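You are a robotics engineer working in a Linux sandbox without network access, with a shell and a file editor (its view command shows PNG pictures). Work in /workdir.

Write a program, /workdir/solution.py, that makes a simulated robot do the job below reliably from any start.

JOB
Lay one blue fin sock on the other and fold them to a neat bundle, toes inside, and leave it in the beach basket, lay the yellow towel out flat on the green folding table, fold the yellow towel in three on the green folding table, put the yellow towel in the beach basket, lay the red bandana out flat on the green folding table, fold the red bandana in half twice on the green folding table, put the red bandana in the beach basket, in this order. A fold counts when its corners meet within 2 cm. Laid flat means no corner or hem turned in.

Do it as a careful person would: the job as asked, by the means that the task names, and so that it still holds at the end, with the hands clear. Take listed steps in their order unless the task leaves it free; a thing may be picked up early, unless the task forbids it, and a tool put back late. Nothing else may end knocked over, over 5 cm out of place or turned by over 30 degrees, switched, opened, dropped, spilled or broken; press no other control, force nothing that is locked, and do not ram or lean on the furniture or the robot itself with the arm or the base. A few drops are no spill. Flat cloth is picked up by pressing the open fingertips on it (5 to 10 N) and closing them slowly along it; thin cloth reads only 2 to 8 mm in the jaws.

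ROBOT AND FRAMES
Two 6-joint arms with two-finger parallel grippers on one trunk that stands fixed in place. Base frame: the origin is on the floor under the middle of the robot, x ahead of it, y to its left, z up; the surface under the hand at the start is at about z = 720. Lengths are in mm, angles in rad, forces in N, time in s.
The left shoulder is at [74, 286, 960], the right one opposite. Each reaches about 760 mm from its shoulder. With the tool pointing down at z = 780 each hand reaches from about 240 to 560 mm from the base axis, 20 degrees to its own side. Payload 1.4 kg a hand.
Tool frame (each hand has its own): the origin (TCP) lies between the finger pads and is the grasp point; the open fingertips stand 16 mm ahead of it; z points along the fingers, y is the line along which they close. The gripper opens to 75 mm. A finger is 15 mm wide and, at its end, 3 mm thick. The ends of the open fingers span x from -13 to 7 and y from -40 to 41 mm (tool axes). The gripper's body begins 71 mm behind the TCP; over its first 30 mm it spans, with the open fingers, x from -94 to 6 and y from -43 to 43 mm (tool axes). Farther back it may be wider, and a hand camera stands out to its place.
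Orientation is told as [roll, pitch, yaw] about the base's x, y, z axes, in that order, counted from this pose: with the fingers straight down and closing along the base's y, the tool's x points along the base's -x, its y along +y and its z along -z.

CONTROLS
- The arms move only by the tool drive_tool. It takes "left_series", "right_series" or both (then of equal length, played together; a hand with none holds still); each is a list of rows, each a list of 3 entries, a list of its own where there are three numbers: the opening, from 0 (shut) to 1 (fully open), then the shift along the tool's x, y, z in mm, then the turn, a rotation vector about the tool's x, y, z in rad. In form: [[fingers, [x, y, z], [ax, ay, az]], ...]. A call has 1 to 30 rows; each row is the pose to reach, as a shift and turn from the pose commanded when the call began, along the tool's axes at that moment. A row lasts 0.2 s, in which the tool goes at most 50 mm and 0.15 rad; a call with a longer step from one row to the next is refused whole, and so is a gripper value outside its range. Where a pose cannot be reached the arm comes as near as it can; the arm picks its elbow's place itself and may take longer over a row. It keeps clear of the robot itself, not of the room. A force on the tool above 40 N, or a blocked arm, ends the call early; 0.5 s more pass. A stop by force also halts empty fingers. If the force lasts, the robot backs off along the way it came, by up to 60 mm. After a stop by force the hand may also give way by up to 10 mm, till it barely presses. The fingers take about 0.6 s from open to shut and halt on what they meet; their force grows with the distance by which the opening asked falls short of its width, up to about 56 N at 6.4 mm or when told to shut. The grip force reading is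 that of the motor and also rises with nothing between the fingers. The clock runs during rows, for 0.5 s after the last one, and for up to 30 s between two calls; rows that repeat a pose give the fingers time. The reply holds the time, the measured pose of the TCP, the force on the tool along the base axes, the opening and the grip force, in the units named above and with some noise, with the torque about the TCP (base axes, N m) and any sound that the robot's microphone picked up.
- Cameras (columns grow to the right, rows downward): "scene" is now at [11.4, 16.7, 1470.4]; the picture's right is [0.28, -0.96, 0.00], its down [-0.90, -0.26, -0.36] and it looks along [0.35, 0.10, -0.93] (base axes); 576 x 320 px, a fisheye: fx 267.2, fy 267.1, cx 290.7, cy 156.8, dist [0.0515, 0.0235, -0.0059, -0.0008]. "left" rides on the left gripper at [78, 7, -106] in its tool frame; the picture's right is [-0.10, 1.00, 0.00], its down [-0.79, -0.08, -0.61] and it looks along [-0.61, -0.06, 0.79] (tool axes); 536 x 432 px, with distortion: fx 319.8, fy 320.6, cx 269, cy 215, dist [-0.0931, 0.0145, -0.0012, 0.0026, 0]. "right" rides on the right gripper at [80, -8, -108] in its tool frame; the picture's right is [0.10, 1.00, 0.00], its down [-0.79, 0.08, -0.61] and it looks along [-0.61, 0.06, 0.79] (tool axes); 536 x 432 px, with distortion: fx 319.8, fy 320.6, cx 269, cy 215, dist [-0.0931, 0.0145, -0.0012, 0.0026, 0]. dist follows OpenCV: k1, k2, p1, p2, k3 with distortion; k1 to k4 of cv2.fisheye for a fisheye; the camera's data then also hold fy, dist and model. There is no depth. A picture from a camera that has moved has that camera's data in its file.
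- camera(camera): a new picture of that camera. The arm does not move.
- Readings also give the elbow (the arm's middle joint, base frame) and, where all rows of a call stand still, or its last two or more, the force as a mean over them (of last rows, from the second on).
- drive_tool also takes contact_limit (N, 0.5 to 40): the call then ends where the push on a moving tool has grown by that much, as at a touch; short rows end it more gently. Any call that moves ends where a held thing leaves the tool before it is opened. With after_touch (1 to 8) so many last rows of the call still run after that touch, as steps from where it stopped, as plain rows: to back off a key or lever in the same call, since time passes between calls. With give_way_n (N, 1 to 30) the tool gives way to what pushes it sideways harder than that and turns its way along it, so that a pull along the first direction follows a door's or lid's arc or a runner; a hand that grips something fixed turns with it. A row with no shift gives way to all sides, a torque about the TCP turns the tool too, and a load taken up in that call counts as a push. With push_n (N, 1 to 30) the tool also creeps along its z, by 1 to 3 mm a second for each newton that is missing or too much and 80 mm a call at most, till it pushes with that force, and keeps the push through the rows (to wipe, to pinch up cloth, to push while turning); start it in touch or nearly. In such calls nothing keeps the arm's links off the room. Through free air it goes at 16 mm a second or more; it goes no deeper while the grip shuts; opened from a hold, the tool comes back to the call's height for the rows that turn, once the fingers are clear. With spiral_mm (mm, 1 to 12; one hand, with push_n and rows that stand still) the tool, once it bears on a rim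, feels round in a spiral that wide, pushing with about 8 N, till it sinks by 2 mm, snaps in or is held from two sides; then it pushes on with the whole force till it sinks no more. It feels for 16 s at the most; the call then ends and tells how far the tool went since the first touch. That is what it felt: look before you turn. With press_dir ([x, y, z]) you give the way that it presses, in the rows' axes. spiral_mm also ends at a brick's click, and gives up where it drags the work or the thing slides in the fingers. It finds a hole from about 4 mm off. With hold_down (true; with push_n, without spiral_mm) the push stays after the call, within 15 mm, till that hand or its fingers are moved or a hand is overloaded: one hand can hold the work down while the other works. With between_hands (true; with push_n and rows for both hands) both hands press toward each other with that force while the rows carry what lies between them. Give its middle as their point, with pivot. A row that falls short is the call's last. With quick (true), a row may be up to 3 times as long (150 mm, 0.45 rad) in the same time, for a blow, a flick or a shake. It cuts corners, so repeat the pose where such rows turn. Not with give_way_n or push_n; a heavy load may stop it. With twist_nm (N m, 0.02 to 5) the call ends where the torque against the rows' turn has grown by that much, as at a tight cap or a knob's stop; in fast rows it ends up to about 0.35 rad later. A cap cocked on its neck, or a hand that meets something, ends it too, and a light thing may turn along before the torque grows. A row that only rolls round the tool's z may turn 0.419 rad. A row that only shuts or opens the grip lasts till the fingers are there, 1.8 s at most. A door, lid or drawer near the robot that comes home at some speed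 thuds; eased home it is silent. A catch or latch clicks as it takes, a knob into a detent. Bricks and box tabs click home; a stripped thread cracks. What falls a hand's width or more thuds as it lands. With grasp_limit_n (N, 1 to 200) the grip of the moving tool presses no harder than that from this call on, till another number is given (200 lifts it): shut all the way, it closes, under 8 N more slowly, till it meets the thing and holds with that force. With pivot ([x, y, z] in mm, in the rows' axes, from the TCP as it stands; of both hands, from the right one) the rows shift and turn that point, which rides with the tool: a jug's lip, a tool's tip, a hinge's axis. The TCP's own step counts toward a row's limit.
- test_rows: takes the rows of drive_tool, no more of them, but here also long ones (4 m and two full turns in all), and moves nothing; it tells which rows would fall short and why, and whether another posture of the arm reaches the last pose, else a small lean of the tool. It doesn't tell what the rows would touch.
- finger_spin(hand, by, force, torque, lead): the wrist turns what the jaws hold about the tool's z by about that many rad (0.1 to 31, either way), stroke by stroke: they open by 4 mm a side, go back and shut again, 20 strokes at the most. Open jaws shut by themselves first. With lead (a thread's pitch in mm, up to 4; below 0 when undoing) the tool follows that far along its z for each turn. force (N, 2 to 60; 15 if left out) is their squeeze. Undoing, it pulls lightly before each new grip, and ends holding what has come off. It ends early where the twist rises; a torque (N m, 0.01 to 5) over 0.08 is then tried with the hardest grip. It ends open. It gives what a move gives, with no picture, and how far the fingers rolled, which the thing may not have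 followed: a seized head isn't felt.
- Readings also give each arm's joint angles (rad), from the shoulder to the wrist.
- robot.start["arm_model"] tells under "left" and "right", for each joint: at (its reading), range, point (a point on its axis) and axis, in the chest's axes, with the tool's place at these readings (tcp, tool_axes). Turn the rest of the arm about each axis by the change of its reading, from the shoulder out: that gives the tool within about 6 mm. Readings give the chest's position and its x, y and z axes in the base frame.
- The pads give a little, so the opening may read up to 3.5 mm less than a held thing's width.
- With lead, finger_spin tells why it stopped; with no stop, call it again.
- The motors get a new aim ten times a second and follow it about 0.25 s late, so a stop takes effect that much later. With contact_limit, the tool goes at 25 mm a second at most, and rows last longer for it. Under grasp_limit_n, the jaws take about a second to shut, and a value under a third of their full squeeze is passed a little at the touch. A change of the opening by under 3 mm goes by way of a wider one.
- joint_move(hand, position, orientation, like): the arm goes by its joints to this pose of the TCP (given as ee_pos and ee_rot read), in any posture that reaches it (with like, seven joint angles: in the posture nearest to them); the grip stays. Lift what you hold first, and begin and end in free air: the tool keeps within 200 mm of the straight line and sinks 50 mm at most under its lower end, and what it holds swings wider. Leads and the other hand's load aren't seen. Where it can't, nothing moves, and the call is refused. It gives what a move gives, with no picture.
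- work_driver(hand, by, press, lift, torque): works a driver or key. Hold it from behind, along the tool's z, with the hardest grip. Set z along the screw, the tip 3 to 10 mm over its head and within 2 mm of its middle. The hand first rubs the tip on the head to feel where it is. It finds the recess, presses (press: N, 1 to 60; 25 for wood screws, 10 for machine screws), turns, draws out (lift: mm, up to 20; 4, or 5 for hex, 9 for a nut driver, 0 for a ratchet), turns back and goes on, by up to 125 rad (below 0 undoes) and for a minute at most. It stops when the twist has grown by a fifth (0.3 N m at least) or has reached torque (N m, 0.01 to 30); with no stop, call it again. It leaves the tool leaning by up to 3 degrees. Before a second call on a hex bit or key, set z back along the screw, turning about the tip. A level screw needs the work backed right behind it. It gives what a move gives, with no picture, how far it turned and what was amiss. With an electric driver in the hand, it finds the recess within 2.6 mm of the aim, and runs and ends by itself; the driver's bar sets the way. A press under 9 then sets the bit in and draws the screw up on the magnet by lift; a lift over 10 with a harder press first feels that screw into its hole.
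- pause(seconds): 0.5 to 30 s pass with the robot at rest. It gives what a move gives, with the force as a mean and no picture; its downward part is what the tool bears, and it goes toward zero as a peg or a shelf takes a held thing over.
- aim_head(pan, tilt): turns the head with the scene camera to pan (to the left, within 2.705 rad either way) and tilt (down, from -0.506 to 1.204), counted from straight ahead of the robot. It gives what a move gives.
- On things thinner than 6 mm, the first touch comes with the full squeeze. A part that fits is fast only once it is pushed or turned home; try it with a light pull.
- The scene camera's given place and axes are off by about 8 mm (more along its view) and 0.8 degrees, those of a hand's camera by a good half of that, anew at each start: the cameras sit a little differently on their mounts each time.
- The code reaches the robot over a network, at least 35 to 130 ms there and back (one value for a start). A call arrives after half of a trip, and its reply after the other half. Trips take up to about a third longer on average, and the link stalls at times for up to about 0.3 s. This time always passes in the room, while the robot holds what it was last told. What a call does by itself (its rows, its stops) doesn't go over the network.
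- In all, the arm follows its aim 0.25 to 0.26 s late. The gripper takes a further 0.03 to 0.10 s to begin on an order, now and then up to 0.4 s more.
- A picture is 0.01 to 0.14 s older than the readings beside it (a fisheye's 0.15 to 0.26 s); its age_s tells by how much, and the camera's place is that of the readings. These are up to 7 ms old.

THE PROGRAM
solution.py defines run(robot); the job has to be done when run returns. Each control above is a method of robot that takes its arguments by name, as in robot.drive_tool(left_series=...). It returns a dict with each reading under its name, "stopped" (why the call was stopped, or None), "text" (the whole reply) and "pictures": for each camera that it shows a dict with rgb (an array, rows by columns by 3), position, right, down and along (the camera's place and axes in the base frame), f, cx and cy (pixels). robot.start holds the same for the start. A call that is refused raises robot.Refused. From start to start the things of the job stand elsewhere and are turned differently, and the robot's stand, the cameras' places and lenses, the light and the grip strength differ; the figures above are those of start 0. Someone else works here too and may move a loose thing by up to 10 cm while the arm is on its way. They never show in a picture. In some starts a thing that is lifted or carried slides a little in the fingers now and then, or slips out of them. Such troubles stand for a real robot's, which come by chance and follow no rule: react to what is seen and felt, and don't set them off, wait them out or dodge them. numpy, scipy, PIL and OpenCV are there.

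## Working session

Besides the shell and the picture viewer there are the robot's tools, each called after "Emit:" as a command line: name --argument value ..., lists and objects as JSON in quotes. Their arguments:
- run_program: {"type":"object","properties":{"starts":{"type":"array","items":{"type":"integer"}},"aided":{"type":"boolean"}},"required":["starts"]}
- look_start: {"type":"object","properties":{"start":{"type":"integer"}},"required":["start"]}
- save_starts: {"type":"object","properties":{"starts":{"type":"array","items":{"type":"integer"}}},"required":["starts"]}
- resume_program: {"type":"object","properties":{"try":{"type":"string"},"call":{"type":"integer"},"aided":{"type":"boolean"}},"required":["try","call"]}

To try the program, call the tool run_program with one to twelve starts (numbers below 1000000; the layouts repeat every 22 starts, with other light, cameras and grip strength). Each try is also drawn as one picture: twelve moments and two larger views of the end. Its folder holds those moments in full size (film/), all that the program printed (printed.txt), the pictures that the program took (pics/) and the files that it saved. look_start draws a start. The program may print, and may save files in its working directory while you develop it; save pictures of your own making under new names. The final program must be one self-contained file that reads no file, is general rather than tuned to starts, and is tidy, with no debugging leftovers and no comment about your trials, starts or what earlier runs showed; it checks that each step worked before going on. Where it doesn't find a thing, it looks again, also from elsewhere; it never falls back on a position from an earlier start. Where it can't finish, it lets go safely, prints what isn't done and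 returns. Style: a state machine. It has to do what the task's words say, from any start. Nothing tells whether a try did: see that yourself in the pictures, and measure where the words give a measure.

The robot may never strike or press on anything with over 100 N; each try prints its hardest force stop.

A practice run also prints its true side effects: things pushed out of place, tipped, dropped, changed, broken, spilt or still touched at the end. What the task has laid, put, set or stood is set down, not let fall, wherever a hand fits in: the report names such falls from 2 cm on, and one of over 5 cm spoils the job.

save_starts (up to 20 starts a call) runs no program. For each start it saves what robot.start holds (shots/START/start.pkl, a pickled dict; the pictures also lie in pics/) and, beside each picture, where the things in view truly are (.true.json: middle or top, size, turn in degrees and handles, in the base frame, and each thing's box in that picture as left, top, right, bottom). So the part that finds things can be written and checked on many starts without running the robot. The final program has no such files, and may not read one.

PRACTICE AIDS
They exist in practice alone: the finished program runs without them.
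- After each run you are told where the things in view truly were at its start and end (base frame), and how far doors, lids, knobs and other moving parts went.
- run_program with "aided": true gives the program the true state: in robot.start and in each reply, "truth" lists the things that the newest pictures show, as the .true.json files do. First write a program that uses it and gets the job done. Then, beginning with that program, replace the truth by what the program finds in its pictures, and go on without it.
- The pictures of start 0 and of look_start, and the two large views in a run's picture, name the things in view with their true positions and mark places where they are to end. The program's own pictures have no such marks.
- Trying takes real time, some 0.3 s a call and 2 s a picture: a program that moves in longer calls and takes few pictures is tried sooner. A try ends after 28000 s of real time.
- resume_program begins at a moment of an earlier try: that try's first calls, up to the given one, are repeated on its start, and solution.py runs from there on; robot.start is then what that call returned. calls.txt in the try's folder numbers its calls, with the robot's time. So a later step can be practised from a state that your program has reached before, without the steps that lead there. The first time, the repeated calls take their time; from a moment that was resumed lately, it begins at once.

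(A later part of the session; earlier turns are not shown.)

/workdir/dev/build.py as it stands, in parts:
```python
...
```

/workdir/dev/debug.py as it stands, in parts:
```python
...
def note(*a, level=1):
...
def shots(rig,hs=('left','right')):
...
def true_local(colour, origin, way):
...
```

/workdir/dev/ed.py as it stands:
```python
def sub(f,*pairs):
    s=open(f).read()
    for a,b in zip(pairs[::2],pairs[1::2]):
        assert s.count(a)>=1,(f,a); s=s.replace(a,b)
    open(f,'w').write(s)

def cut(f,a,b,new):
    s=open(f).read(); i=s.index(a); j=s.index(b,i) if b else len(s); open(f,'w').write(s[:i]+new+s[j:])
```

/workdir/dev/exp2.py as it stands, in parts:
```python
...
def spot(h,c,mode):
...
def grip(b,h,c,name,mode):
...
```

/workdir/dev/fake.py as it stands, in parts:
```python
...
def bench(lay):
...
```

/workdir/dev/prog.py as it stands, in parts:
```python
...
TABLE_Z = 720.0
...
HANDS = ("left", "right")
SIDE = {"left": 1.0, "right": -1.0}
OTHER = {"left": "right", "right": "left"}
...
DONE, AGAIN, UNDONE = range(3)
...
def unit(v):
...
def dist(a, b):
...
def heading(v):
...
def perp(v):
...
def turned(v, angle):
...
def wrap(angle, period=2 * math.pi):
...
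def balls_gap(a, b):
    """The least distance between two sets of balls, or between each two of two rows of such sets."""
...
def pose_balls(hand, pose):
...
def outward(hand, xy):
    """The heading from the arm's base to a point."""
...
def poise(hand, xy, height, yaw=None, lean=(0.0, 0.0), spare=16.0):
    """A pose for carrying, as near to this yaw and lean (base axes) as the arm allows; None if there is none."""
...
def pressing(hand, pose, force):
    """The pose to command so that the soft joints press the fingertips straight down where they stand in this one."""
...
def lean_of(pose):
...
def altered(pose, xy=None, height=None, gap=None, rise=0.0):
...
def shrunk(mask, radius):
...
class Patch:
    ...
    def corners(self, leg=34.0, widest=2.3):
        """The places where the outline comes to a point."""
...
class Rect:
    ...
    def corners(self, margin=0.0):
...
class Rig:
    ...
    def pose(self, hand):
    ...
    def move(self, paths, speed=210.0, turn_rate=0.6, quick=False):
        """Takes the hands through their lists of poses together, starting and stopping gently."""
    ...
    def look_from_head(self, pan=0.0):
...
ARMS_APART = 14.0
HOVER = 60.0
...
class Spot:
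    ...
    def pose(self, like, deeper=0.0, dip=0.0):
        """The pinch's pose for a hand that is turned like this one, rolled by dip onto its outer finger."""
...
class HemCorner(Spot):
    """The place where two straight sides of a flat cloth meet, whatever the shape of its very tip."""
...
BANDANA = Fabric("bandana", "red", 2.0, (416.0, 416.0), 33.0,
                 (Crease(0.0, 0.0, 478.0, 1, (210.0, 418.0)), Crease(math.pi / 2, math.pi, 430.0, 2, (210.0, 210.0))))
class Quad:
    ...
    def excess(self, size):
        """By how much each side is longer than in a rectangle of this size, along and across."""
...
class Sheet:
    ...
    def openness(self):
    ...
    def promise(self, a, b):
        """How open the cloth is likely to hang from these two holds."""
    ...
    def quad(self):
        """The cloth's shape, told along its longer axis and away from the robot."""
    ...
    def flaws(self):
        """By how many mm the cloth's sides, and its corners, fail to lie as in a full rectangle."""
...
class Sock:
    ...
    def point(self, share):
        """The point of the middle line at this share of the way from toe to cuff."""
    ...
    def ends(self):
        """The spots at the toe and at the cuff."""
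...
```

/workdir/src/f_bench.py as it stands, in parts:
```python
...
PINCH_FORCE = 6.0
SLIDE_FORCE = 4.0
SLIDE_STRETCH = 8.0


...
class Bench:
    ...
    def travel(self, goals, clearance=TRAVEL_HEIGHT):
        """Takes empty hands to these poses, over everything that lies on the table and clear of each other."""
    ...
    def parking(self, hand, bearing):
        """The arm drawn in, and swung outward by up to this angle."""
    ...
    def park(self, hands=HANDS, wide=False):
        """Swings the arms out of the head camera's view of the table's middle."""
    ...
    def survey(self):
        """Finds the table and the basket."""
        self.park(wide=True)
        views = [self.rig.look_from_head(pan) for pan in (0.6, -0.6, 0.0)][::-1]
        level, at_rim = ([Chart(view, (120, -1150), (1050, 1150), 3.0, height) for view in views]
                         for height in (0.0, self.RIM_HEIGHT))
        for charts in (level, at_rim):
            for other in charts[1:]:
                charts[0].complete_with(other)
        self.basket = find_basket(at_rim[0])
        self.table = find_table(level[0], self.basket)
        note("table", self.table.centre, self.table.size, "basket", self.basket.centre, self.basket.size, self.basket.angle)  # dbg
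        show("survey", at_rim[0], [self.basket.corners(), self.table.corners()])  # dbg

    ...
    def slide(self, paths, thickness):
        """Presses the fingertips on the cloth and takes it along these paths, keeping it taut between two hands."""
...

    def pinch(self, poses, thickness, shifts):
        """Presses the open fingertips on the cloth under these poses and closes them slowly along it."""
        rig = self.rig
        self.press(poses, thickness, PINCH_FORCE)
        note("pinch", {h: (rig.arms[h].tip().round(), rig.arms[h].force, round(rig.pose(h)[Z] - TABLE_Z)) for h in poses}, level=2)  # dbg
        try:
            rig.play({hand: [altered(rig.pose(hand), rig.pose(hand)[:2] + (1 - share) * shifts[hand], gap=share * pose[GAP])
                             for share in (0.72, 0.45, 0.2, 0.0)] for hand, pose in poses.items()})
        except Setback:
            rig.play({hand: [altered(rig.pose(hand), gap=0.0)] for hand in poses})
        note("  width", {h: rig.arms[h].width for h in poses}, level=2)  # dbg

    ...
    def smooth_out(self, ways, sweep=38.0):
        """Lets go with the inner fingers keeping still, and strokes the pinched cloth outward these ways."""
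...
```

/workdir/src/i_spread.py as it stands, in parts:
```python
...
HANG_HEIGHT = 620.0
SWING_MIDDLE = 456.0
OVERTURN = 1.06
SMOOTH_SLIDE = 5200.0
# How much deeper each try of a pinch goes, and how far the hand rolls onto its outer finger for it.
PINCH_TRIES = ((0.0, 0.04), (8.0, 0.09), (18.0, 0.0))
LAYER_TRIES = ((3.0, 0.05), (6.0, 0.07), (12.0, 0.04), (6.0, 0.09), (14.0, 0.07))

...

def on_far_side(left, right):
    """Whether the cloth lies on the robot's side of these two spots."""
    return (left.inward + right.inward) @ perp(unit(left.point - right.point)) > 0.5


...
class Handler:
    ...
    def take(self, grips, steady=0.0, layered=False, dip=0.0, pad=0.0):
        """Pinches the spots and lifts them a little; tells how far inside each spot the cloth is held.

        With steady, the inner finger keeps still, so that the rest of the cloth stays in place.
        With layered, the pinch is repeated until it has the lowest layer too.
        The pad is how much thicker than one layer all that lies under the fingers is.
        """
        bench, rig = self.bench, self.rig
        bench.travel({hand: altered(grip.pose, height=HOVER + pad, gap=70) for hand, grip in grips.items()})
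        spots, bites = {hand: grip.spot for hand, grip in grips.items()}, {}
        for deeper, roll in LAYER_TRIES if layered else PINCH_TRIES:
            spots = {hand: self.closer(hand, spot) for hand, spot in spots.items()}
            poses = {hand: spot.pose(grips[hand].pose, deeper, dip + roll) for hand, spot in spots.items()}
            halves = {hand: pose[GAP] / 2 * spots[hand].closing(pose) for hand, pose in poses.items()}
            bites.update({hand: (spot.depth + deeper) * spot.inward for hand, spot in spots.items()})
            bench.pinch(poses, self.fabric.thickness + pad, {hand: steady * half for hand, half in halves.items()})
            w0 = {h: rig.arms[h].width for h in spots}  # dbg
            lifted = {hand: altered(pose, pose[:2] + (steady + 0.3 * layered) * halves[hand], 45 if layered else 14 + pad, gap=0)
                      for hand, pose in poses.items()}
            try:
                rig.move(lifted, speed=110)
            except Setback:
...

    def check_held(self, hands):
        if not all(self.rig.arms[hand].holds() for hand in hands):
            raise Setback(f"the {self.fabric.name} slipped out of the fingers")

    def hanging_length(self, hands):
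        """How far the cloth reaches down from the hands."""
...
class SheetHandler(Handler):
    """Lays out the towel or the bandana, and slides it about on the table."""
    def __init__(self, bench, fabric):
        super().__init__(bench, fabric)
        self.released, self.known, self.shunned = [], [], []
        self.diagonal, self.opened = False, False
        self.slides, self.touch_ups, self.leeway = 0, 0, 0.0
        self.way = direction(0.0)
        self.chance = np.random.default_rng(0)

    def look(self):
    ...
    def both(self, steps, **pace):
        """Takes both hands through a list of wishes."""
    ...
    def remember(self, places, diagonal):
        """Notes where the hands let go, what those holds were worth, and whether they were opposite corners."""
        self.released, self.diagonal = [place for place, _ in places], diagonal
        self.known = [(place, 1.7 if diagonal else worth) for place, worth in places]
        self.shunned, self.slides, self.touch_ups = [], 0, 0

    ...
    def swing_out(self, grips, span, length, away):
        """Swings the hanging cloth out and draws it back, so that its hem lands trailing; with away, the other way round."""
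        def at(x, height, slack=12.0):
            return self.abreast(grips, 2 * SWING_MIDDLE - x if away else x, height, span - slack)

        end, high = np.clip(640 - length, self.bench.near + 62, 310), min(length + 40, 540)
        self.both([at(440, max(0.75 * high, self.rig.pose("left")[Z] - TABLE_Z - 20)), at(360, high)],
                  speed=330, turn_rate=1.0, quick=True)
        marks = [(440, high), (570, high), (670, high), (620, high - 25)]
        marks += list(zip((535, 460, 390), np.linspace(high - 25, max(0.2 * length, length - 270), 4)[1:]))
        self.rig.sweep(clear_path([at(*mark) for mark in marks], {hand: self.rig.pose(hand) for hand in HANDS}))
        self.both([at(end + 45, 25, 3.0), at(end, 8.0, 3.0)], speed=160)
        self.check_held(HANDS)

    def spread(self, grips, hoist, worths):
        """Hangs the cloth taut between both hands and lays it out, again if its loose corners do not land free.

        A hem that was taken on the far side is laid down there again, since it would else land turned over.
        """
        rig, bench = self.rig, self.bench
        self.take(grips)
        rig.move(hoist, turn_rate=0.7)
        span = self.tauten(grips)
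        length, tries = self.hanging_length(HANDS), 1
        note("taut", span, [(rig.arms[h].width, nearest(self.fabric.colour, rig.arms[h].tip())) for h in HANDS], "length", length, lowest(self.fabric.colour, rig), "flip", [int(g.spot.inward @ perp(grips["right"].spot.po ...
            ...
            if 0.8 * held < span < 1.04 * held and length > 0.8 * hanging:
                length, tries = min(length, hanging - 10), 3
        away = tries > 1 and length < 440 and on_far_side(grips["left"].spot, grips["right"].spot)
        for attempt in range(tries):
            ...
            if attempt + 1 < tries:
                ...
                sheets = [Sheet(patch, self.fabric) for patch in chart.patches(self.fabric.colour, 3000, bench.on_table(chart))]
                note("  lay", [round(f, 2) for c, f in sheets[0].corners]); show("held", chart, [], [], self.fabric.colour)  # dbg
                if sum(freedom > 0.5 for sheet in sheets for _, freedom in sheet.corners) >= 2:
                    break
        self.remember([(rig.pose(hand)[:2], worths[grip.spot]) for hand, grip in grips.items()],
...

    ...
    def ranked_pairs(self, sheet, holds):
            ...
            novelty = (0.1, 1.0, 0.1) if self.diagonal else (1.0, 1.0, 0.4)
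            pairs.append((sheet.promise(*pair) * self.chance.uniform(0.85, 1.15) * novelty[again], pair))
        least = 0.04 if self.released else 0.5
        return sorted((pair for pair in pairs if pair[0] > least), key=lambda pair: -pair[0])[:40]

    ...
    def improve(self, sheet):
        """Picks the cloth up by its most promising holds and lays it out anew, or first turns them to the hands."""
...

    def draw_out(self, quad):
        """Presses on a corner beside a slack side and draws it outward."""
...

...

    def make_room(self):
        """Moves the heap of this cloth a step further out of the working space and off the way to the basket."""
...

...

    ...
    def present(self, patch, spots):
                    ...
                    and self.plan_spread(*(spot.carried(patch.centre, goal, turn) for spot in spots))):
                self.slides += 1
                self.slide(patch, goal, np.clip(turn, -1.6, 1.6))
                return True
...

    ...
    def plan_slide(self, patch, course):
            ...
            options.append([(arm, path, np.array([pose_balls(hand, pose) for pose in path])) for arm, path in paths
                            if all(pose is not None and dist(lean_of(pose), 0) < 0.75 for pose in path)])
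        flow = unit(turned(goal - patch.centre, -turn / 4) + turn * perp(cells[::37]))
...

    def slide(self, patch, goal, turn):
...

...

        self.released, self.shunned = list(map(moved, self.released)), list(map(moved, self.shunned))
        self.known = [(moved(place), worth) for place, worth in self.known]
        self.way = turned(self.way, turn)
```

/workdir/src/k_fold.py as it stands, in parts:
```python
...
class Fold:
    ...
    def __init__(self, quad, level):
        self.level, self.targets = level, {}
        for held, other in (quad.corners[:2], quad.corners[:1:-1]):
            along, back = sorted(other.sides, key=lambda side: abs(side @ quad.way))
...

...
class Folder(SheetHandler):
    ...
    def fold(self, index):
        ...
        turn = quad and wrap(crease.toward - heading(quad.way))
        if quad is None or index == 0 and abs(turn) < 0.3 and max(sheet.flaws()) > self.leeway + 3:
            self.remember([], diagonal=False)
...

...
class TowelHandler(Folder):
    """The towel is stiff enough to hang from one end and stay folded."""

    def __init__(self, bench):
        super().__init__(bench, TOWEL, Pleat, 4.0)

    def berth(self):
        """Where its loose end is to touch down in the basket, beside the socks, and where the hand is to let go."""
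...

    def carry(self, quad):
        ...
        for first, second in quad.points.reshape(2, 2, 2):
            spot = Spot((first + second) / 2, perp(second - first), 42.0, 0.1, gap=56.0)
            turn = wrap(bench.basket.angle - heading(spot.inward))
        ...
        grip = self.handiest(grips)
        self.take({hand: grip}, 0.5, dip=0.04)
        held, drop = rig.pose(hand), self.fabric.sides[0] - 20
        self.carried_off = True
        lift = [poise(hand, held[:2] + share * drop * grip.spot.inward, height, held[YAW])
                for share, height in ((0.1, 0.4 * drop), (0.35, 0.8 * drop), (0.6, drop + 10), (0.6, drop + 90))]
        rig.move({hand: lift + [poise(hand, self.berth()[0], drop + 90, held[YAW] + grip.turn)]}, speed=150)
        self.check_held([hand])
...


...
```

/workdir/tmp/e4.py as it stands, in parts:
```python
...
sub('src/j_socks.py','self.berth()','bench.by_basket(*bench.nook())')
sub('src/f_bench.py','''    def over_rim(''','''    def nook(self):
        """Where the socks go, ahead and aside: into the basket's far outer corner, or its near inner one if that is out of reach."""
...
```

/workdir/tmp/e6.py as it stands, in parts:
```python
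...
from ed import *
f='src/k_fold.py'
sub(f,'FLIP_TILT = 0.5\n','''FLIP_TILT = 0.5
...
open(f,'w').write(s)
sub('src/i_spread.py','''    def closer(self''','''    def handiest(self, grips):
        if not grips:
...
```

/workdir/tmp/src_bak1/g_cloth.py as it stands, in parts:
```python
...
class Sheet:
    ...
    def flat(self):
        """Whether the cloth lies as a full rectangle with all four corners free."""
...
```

View /workdir/tmp/a.png

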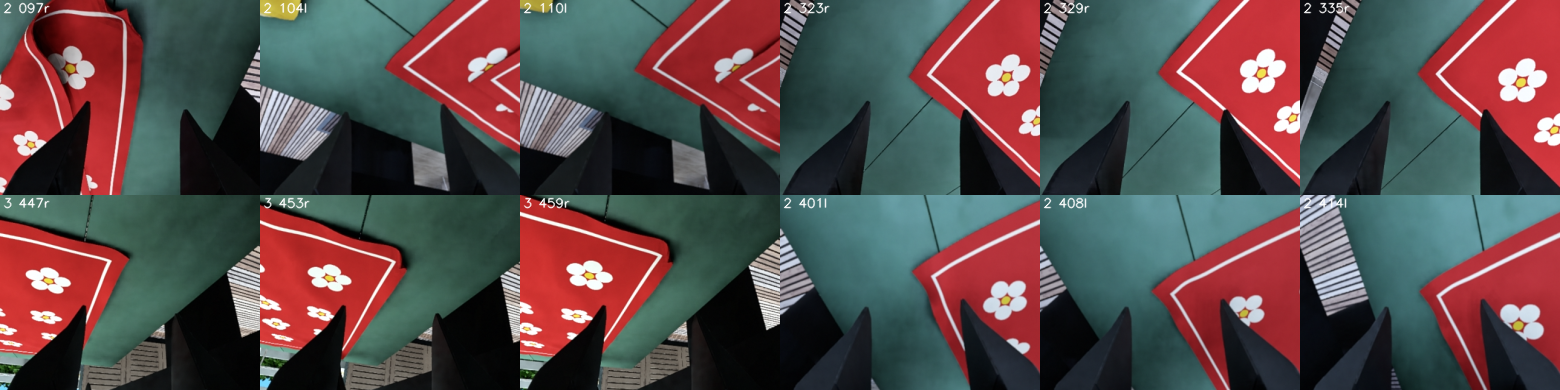

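```bash
cd /workdir && python3 - <<'E'
import sys; sys.path.insert(0,'dev')
from ed import *
f='src/f_bench.py'
sub(f,'SLIDE_FORCE = 4.0\n','SLIDE_FORCE = 4.0\nSTROKE_FORCE = 1.5\n',
'''        """Finds the table and the basket."""
        self.park(wide=True)
        views = [self.rig.look_from_head(pan) for pan in (0.6, -0.6, 0.0)][::-1]
''','''        """Finds the table and the basket, looking past the arms swung in and then swung out."""
        self.travel({hand: self.parking(hand, -0.6) for hand in HANDS})
        views = [self.rig.look_from_head(pan) for pan in (0.6, -0.6)]
        self.park(wide=True)
        views.append(self.rig.look_from_head())
''','''            for other in charts[1:]:
''','''            for other in charts[1:]:
                charts[0].seen = shrunk(charts[0].seen, 8) | charts[0].seen & ~other.seen
''',
'''    def pinch(self, poses''','''    def stroke(self, hand, path, rest, thickness):
        """Strokes the cloth lightly along this path, while the other hand holds it down in the pose rest."""
        self.travel({hand: altered(path[0], height=HOVER), OTHER[hand]: altered(rest, height=HOVER)}, clearance=90)
        self.rig.move({hand: altered(path[0], rise=20), OTHER[hand]: altered(rest, height=thickness + 10)}, speed=120)
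        self.rig.move({OTHER[hand]: [rest, pressing(OTHER[hand], rest, PINCH_FORCE)],
                       hand: [altered(path[0], rise=10), path[0]] + [pressing(hand, pose, STROKE_FORCE) for pose in path]}, speed=60)
        self.rig.move({hand: [altered(path[-1], height=height) for height in (25, HOVER)],
                       OTHER[hand]: [rest, altered(rest, height=HOVER)]}, speed=120)

    def pinch(self, poses''')
f='src/i_spread.py'
sub(f,'PINCH_TRIES = ((0.0, 0.04), (8.0, 0.09), (18.0, 0.0))','PINCH_TRIES = ((0.0, 0.04), (6.0, 0.1), (10.0, 0.17), (18.0, 0.0))',
'(12.0, 0.04), (6.0, 0.09), (14.0, 0.07))','(12.0, 0.04), (6.0, 0.1), (12.0, 0.15))',
'''    def check_held(self''','''    def stroke(self, ends, way, rests, level):
        """Strokes the cloth this way up to the first of these ends that is in reach, and tells whether one is.

        The other hand holds the cloth, which lies so high, at one of the rests.
        """
        for end, hand, slant in itertools.product(ends, sorted(HANDS, key=lambda hand: -SIDE[hand] * way[1]), (0.0, -0.6, 0.6)):
            other, bearing = OTHER[hand], outward(hand, end)
            yaw = bearing + wrap(heading(perp(way)) + slant - bearing, math.pi)
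            path = [poise(hand, end - run * way, level / 2, yaw) for run in (STROKE_RUN, 0.0)]
            if not all(map(upright, path)):
                continue
            balls = np.array([pose_balls(hand, pose) for pose in path])
            for place, lean, twist in itertools.product(rests, (0.0, 0.4), (0.0, -0.9, 0.9)):
                rest = poise(other, place, level / 2, outward(other, place) + twist, lean * way)
                if upright(rest) and balls_gap(balls, pose_balls(other, rest)[None]).min() > ARMS_APART + 12:
                    note("stroke", hand, end.round(), way, dist(end, ends[0]), place.round())  # dbg
                    self.bench.stroke(hand, [altered(pose, gap=2) for pose in path], altered(rest, gap=40), level)
                    return True
        return False

    def flatten(self, corner, level):
        """Strokes a corner out toward its tip, and tells whether the hands reach it."""
        return self.stroke(*([corner.point + depth * corner.inward for depth in depths] for depths in ((-10, 0, 10, 20),)), -corner.inward,
                           [corner.point + depth * corner.inward for depth in (210, 235, 185)], level)

    def check_held(self''',
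'''self.stroke(*([corner.point + depth * corner.inward for depth in depths] for depths in ((-10, 0, 10, 20),)), -corner.inward,''',
'''self.stroke([corner.point + depth * corner.inward for depth in (-10, 0, 10, 20)], -corner.inward,''',
'SMOOTH_SLIDE = 5200.0\n','SMOOTH_SLIDE = 5200.0\nSTROKE_RUN = 85.0\n',
'''def on_far_side(''','''def upright(pose):
    """Whether there is such a pose, and the hand stands steep enough in it to press on cloth."""
    return pose is not None and dist(lean_of(pose), 0) < 0.75


def on_far_side(''',
'if all(pose is not None and dist(lean_of(pose), 0) < 0.75 for pose in path)])','if all(map(upright, path))])',
'''        self.released, self.known, self.shunned = [], [], []
''','''        self.released, self.known, self.shunned, self.presented, self.stroked = [], [], [], [], set()
''','self.slides, self.touch_ups, self.leeway = 0, 0, 0.0','self.slides, self.leeway = 0, 0.0',
'self.shunned, self.slides, self.touch_ups = [], 0, 0','self.shunned, self.presented, self.stroked, self.slides = [], [], set(), 0',
'2 * SWING_MIDDLE - x if away else x','max(2 * SWING_MIDDLE - x, 266) if away else x',
'''        self.both([at(440, max(0.75 * high, self.rig.pose("left")[Z] - TABLE_Z - 20)), at(360, high)],
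                  speed=330, turn_rate=1.0, quick=True)
        marks = [(440, high), (570, high), (670, high), (620, high - 25)]
        marks += list(zip((535, 460, 390), np.linspace(high - 25, max(0.2 * length, length - 270), 4)[1:]))
''','''        start, *xs = LONG_SWING if length > 440 else SWING
        self.both([at(440, max(0.75 * high, self.rig.pose("left")[Z] - TABLE_Z - 20)), at(start, high)],
                  speed=330, turn_rate=1.0, quick=True)
        marks = zip(xs, [high] * 3 + list(np.linspace(high - 25, max(0.2 * length, length - 270), 4)))
''','SWING_MIDDLE = 456.0\n','''# How far ahead the hands are, row by row, as they swing a hanging cloth out.
SWING = (360, 440, 570, 670, 620, 535, 460, 390)
LONG_SWING = (385, 465, 597, 700, 670, 585, 500, 420)
SWING_MIDDLE = 456.0
''',
'''                length, tries = min(length, hanging - 10), 3
''','''                length, tries, stretched = min(length, hanging - 10), 3, hanging - 60
''','length, tries = self.hanging_length(HANDS), 1','length, tries, stretched = self.hanging_length(HANDS), 1, 0.0',
'''                note("  lay", [round(f, 2) for c, f in sheets[0].corners]);''','''                note("  lay", stretched, [(round(f, 2), round(c.point[0] - rig.pose("left")[X])) for c, f in sheets[0].corners]);''',
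'''                if sum(freedom > 0.5 for sheet in sheets for _, freedom in sheet.corners) >= 2:
''','''                if sum(freedom > 0.5 and abs(corner.point[0] - rig.pose("left")[X]) > stretched - 15 * attempt
                       for sheet in sheets for corner, freedom in sheet.corners) >= 2:
''','again if its loose corners do not land free.','again if its loose corners do not land free and far off.',
'''            pairs.append((sheet.promise(*pair) * self.chance.uniform(0.85, 1.15) * novelty[again], pair))
''','''            kept = all(any(dist(hold.point, place) < 65 for place in self.presented) for hold in pair)
            pairs.append((sheet.promise(*pair) * self.chance.uniform(0.85, 1.15) * novelty[again] * (1 + 0.6 * kept), pair))
''','''                self.slides += 1
                self.slide(patch, goal, np.clip''','''                self.slides, self.presented = self.slides + 1, [first, second]
                self.slide(patch, goal, np.clip''',
'''        self.released, self.shunned = list(map(moved, self.released)), list(map(moved, self.shunned))
''','''        for places in self.released, self.shunned, self.presented:
            places[:] = map(moved, places)
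''','''        self.way = turned(self.way, turn)''','''        self.way, self.stroked = turned(self.way, turn), set()''')
cut(f,'    def draw_out(self','    def make_room(','''    def touch_up(self, quad):
        """Strokes out the worst flaw, a curled corner or a slack side; tells whether there was a way left to try."""
        slack, nicks, level = -quad.excess(self.fabric.sides[::-1]), quad.nicks(), self.fabric.thickness
        if nicks.max() - self.leeway > max(slack.max() - 3, 11):
            choices = [(nicks.argmax(),) * 2]
        else:
            choices = itertools.permutations((slack.argmax(), (slack.argmax() + 1) % 4))
        for choice in sorted(set(choices) - self.stroked, key=lambda choice: -quad.points[choice[0], 0]):
            self.stroked.add(choice)
            end, rest = (quad.corners[i].point + 55 * quad.corners[i].inward for i in choice)
            if choice[0] == choice[1]:
                return self.flatten(quad.corners[choice[0]], level)
            steps = np.outer((0, 25, 50, 75), unit(end - rest))
            if self.stroke(end - steps, unit(end - rest), rest + steps, level):
                return True
        return False

    def lay_out(self):
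        """Touches the cloth up if it only has a wrinkle, else lays it anew, or finds it flat."""
        sheet = self.look()
        self.opened = sheet.openness() > 0.7
        if sheet.openness() > 0.8:
            quad, (warp, nick) = sheet.quad(), sheet.flaws()
            if (warp > 0 or nick > self.leeway) and warp < 50 and nick < 25 and self.touch_up(quad):
                return AGAIN
            if warp < WARP_LEEWAY and nick <= self.leeway:
                self.way, self.slides = quad.way, 0
                return DONE
            self.leeway += 0.7 * (warp < WARP_LEEWAY)
        self.improve(sheet)
        return AGAIN

''')
sub(f,'STROKE_RUN = 85.0\n','STROKE_RUN = 85.0\nWARP_LEEWAY = 5.0\n')
f='src/k_fold.py'
sub(f,'''        self.level, self.targets = level, {}
''','''        self.level, self.targets, self.front = level, {}, quad.corners[1:3]
''','''for hand, grip in grips.items()})
        shots(rig)  # dbg
''','''for hand, grip in grips.items()})
        shots(rig); note("FOLDED", true_local("red", self.front[0].point, self.targets[grips["left"].spot][2]))  # dbg
        for corner in self.front:
            handler.flatten(corner, 2 * self.level)
            shots(rig, [min(HANDS, key=lambda h: dist(rig.pose(h)[:2], corner.point))])  # dbg
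''','max(sheet.flaws()) > self.leeway + 3:','max(np.subtract(sheet.flaws(), (WARP_LEEWAY, self.leeway))) > 2:',
'''42.0, 0.1, gap=56.0)''','''45.0 + 6 * min(self.regrips, 2), 0.1, gap=60.0 + 6 * min(self.regrips, 2))''',
'''self.take({hand: grip}, 0.5, dip=0.04)
        held, drop''','''self.take({hand: grip}, 1.0, dip=0.16 + 0.05 * min(self.regrips, 2))
        held, drop''',
'''        rig.move({hand: lift + [poise(''','''        rig.move({hand: lift[:1]}, speed=150)
        note("  layers", rig.arms[hand].width)  # dbg
        if rig.arms[hand].width < self.ALL_LAYERS and self.regrips < 3:
            self.regrips += 1
            rig.move({hand: held}, speed=110)
            bench.smooth_out({hand: -grip.spot.inward}, sweep=20)
            return
        self.carried_off, self.regrips = True, 0
        rig.move({hand: lift[1:] + [poise(''','''self.fabric.sides[0] - 20
        self.carried_off = True
''','''self.fabric.sides[0] - 20
''','''and stay folded."""

''','''and stay folded, if all its layers are held."""

    ALL_LAYERS = 5.7

''','''TOWEL, Pleat, 4.0)
''','''TOWEL, Pleat, 4.0)
        self.regrips = 0
''','min(self.regrips, 2)','self.regrips','45.0 + 6 * self.regrips, 0.1, gap=60.0 + 6 *','45.0 + 5 * self.regrips, 0.1, gap=60.0 + 5 *','0.16 + 0.05 *','0.16 + 0.04 *')
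E
python3 dev/build.py; cat > tmp/t8.py <<'E'
import sys; sys.path.insert(0,'/workdir/dev')
from off import *
import time
class B:
    rig=None; middle=0.; near=200
    def stroke(s,h,p,r,l): print('     lean',[round(dist(lean_of(q),0),2) for q in p+[r]])
H=SheetHandler(B(),BANDANA)
for x,y,sx in [(686,208,-1),(700,-208,-1),(686,271,-1),(686,-145,-1),(686,-260,-1),(222,105,1),(232,-105,1),(242,105,1),(222,-42,1),(222,168,1),(235,208,1),(235,-208,1),(235,271,1),(738,148,-1)]:
    t=time.time(); print(x,y,H.flatten(HemCorner(np.array([x,y]),np.array([[sx,0],[0,-np.sign(y)]]),30),4),'%.2f'%(time.time()-t))
for e,r in (((700,110),(280,110)),((280,110),(700,110)),((700,-110),(280,-110)),((700,173),(280,173)),((310,210),(310,-210)),((620,170),(275,170))):
    e,r=np.array(e),np.array(r); st=np.outer((0,25,50,75),unit(e-r)); t=time.time(); print(e,H.stroke(e-st,unit(e-r),r+st,5),'%.2f'%(time.time()-t))
E
python3 tmp/t8.py | tr '\n' ' ' | sed -E 's/\[0 0s\] stroke/\n/g; s/np.float64//g; s/ +/ /g; s/[()]//g'
```

```text
 left [693. 215.] [0.71 0.71] 0.00 [538. 60.] lean [0.48, 0.72, 0.48] 686 208 True 0.02 
 right [ 707. -215.] [ 0.71 -0.71] 0.00 [552. -60.] lean [0.56, 0.72, 0.48] 700 -208 True 0.01 
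 left [693. 278.] [0.71 0.71] 0.00 [520. 105.] lean [0.4, 0.64, 0.56] 686 271 True 0.01 
 right [ 693. -152.] [ 0.71 -0.71] 0.00 [538. 3.] lean [0.56, 0.72, 0.4] 686 -145 True 0.01 
 right [ 693. -267.] [ 0.71 -0.71] 0.00 [ 538. -112.] lean [0.48, 0.64, 0.64] 686 -260 True 0.02 
 left [215. 112.] [-0.71 0.71] 0.00 [388. -61.] lean [0.0, 0.48, 0.4] 222 105 True 0.04 
 right [ 225. -112.] [-0.71 -0.71] 0.00 [398. 61.] lean [0.16, 0.48, 0.4] 232 -105 True 0.01 
 left [235. 112.] [-0.71 0.71] 0.00 [390. -43.] lean [0.0, 0.32, 0.4] 242 105 True 0.01 
 right [215. -49.] [-0.71 -0.71] 0.00 [388. 124.] lean [0.0, 0.4, 0.4] 222 -42 True 0.03 
 left [215. 175.] [-0.71 0.71] 0.00 [388. 2.] lean [0.0, 0.4, 0.4] 222 168 True 0.04 
 left [228. 215.] [-0.71 0.71] 0.00 [383. 60.] lean [0.0, 0.4, 0.41] 235 208 True 0.00 
 right [ 228. -215.] [-0.71 -0.71] 0.00 [383. -60.] lean [0.0, 0.4, 0.41] 235 -208 True 0.00 
 left [228. 278.] [-0.71 0.71] 0.00 [383. 123.] lean [0.0, 0.32, 0.24] 235 271 True 0.00 738 148 False 0.21 [700 110] False 0.56 [280 110] False 1.60 [ 700 -110] False 0.58 [700 173] False 1.34 
 left [310. 210.] [0. 1.] 0.00 [ 310. -210.] lean [0.0, 0.0, 0.0] [310 210] True 0.00 [620 170] False 1.36 
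```

```bash
cd /workdir && wc -l src/*.py && cat src/l_job.py
```

```text
   251 src/a_geometry.py
   251 src/b_vision.py
   240 src/c_rig.py
    98 src/d_calib.py
   239 src/e_plan.py
   384 src/f_bench.py
   155 src/g_cloth.py
    65 src/h_socks.py
   511 src/i_spread.py
   139 src/j_socks.py
   289 src/k_fold.py
    62 src/l_job.py
  2684 total
# ---------------------------------------------------------------- the job

class State:
    """A step of the job: what looks and acts, how often it may, and which step to go back to if its start is spoilt."""

    def __init__(self, name, act, turns, back=None):
        self.name, self.act, self.turns, self.back = name, act, turns, back or name


def sheet_states(sheet, folds):
    name = sheet.fabric.name
    lay_out = f"lay the {name} out flat"
    return [State(lay_out, sheet.lay_out, 40),
            *(State(f"fold the {name} {how}", functools.partial(sheet.fold, i), 20, lay_out) for i, how in enumerate(folds)),
            State(f"put the {name} in the basket", sheet.stow, 10, lay_out)]


def job_states(bench):
    socks, towel, bandana = SockHandler(bench), TowelHandler(bench), BandanaHandler(bench)
    return [State("find the table and the basket", bench.set_up, 3),
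            State("lay one sock on the other", socks.stack, 10),
            State("fold the toes in", lambda: socks.fold(0), 6),
            State("fold the cuffs over", lambda: socks.fold(1), 6),
            State("put the socks in the basket", socks.stow, 4),
            State("check the socks in the basket", socks.check_stowed, 4, "put the socks in the basket"),
            State("make room for the towel", bandana.make_room, 6),
            *sheet_states(towel, ["in three"]),
            *sheet_states(bandana, ["in half", "in half again"])]


def attempt(action):
    """Tells what an action tells, or None after a setback."""
    try:
        return action()
    except Setback as setback:
        print(f"Setback: {setback}")
        note("SETBACK", setback)  # dbg
        return None


def work_through(bench, states):
    """Runs the state machine, and returns the states that it did not get through."""
    names, index = [state.name for state in states], 0
    while index < len(states) and states[index].turns:
        state = states[index]
        state.turns -= 1
        outcome = attempt(state.act)
        if outcome != AGAIN: note("STATE", state.name, {0: "DONE", 2: "UNDONE", None: "setback"}[outcome])  # dbg
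        if outcome is None:
            attempt(bench.let_go)
        elif outcome == DONE:
            index += 1
        elif outcome == UNDONE:
            index = names.index(state.back)
    return names[index:]


def run(robot):
    bench = Bench(Rig(robot))
    left = work_through(bench, job_states(bench))
    attempt(bench.park)
    print("Not done: " + "; ".join(left) if left else "The job is done.")
```

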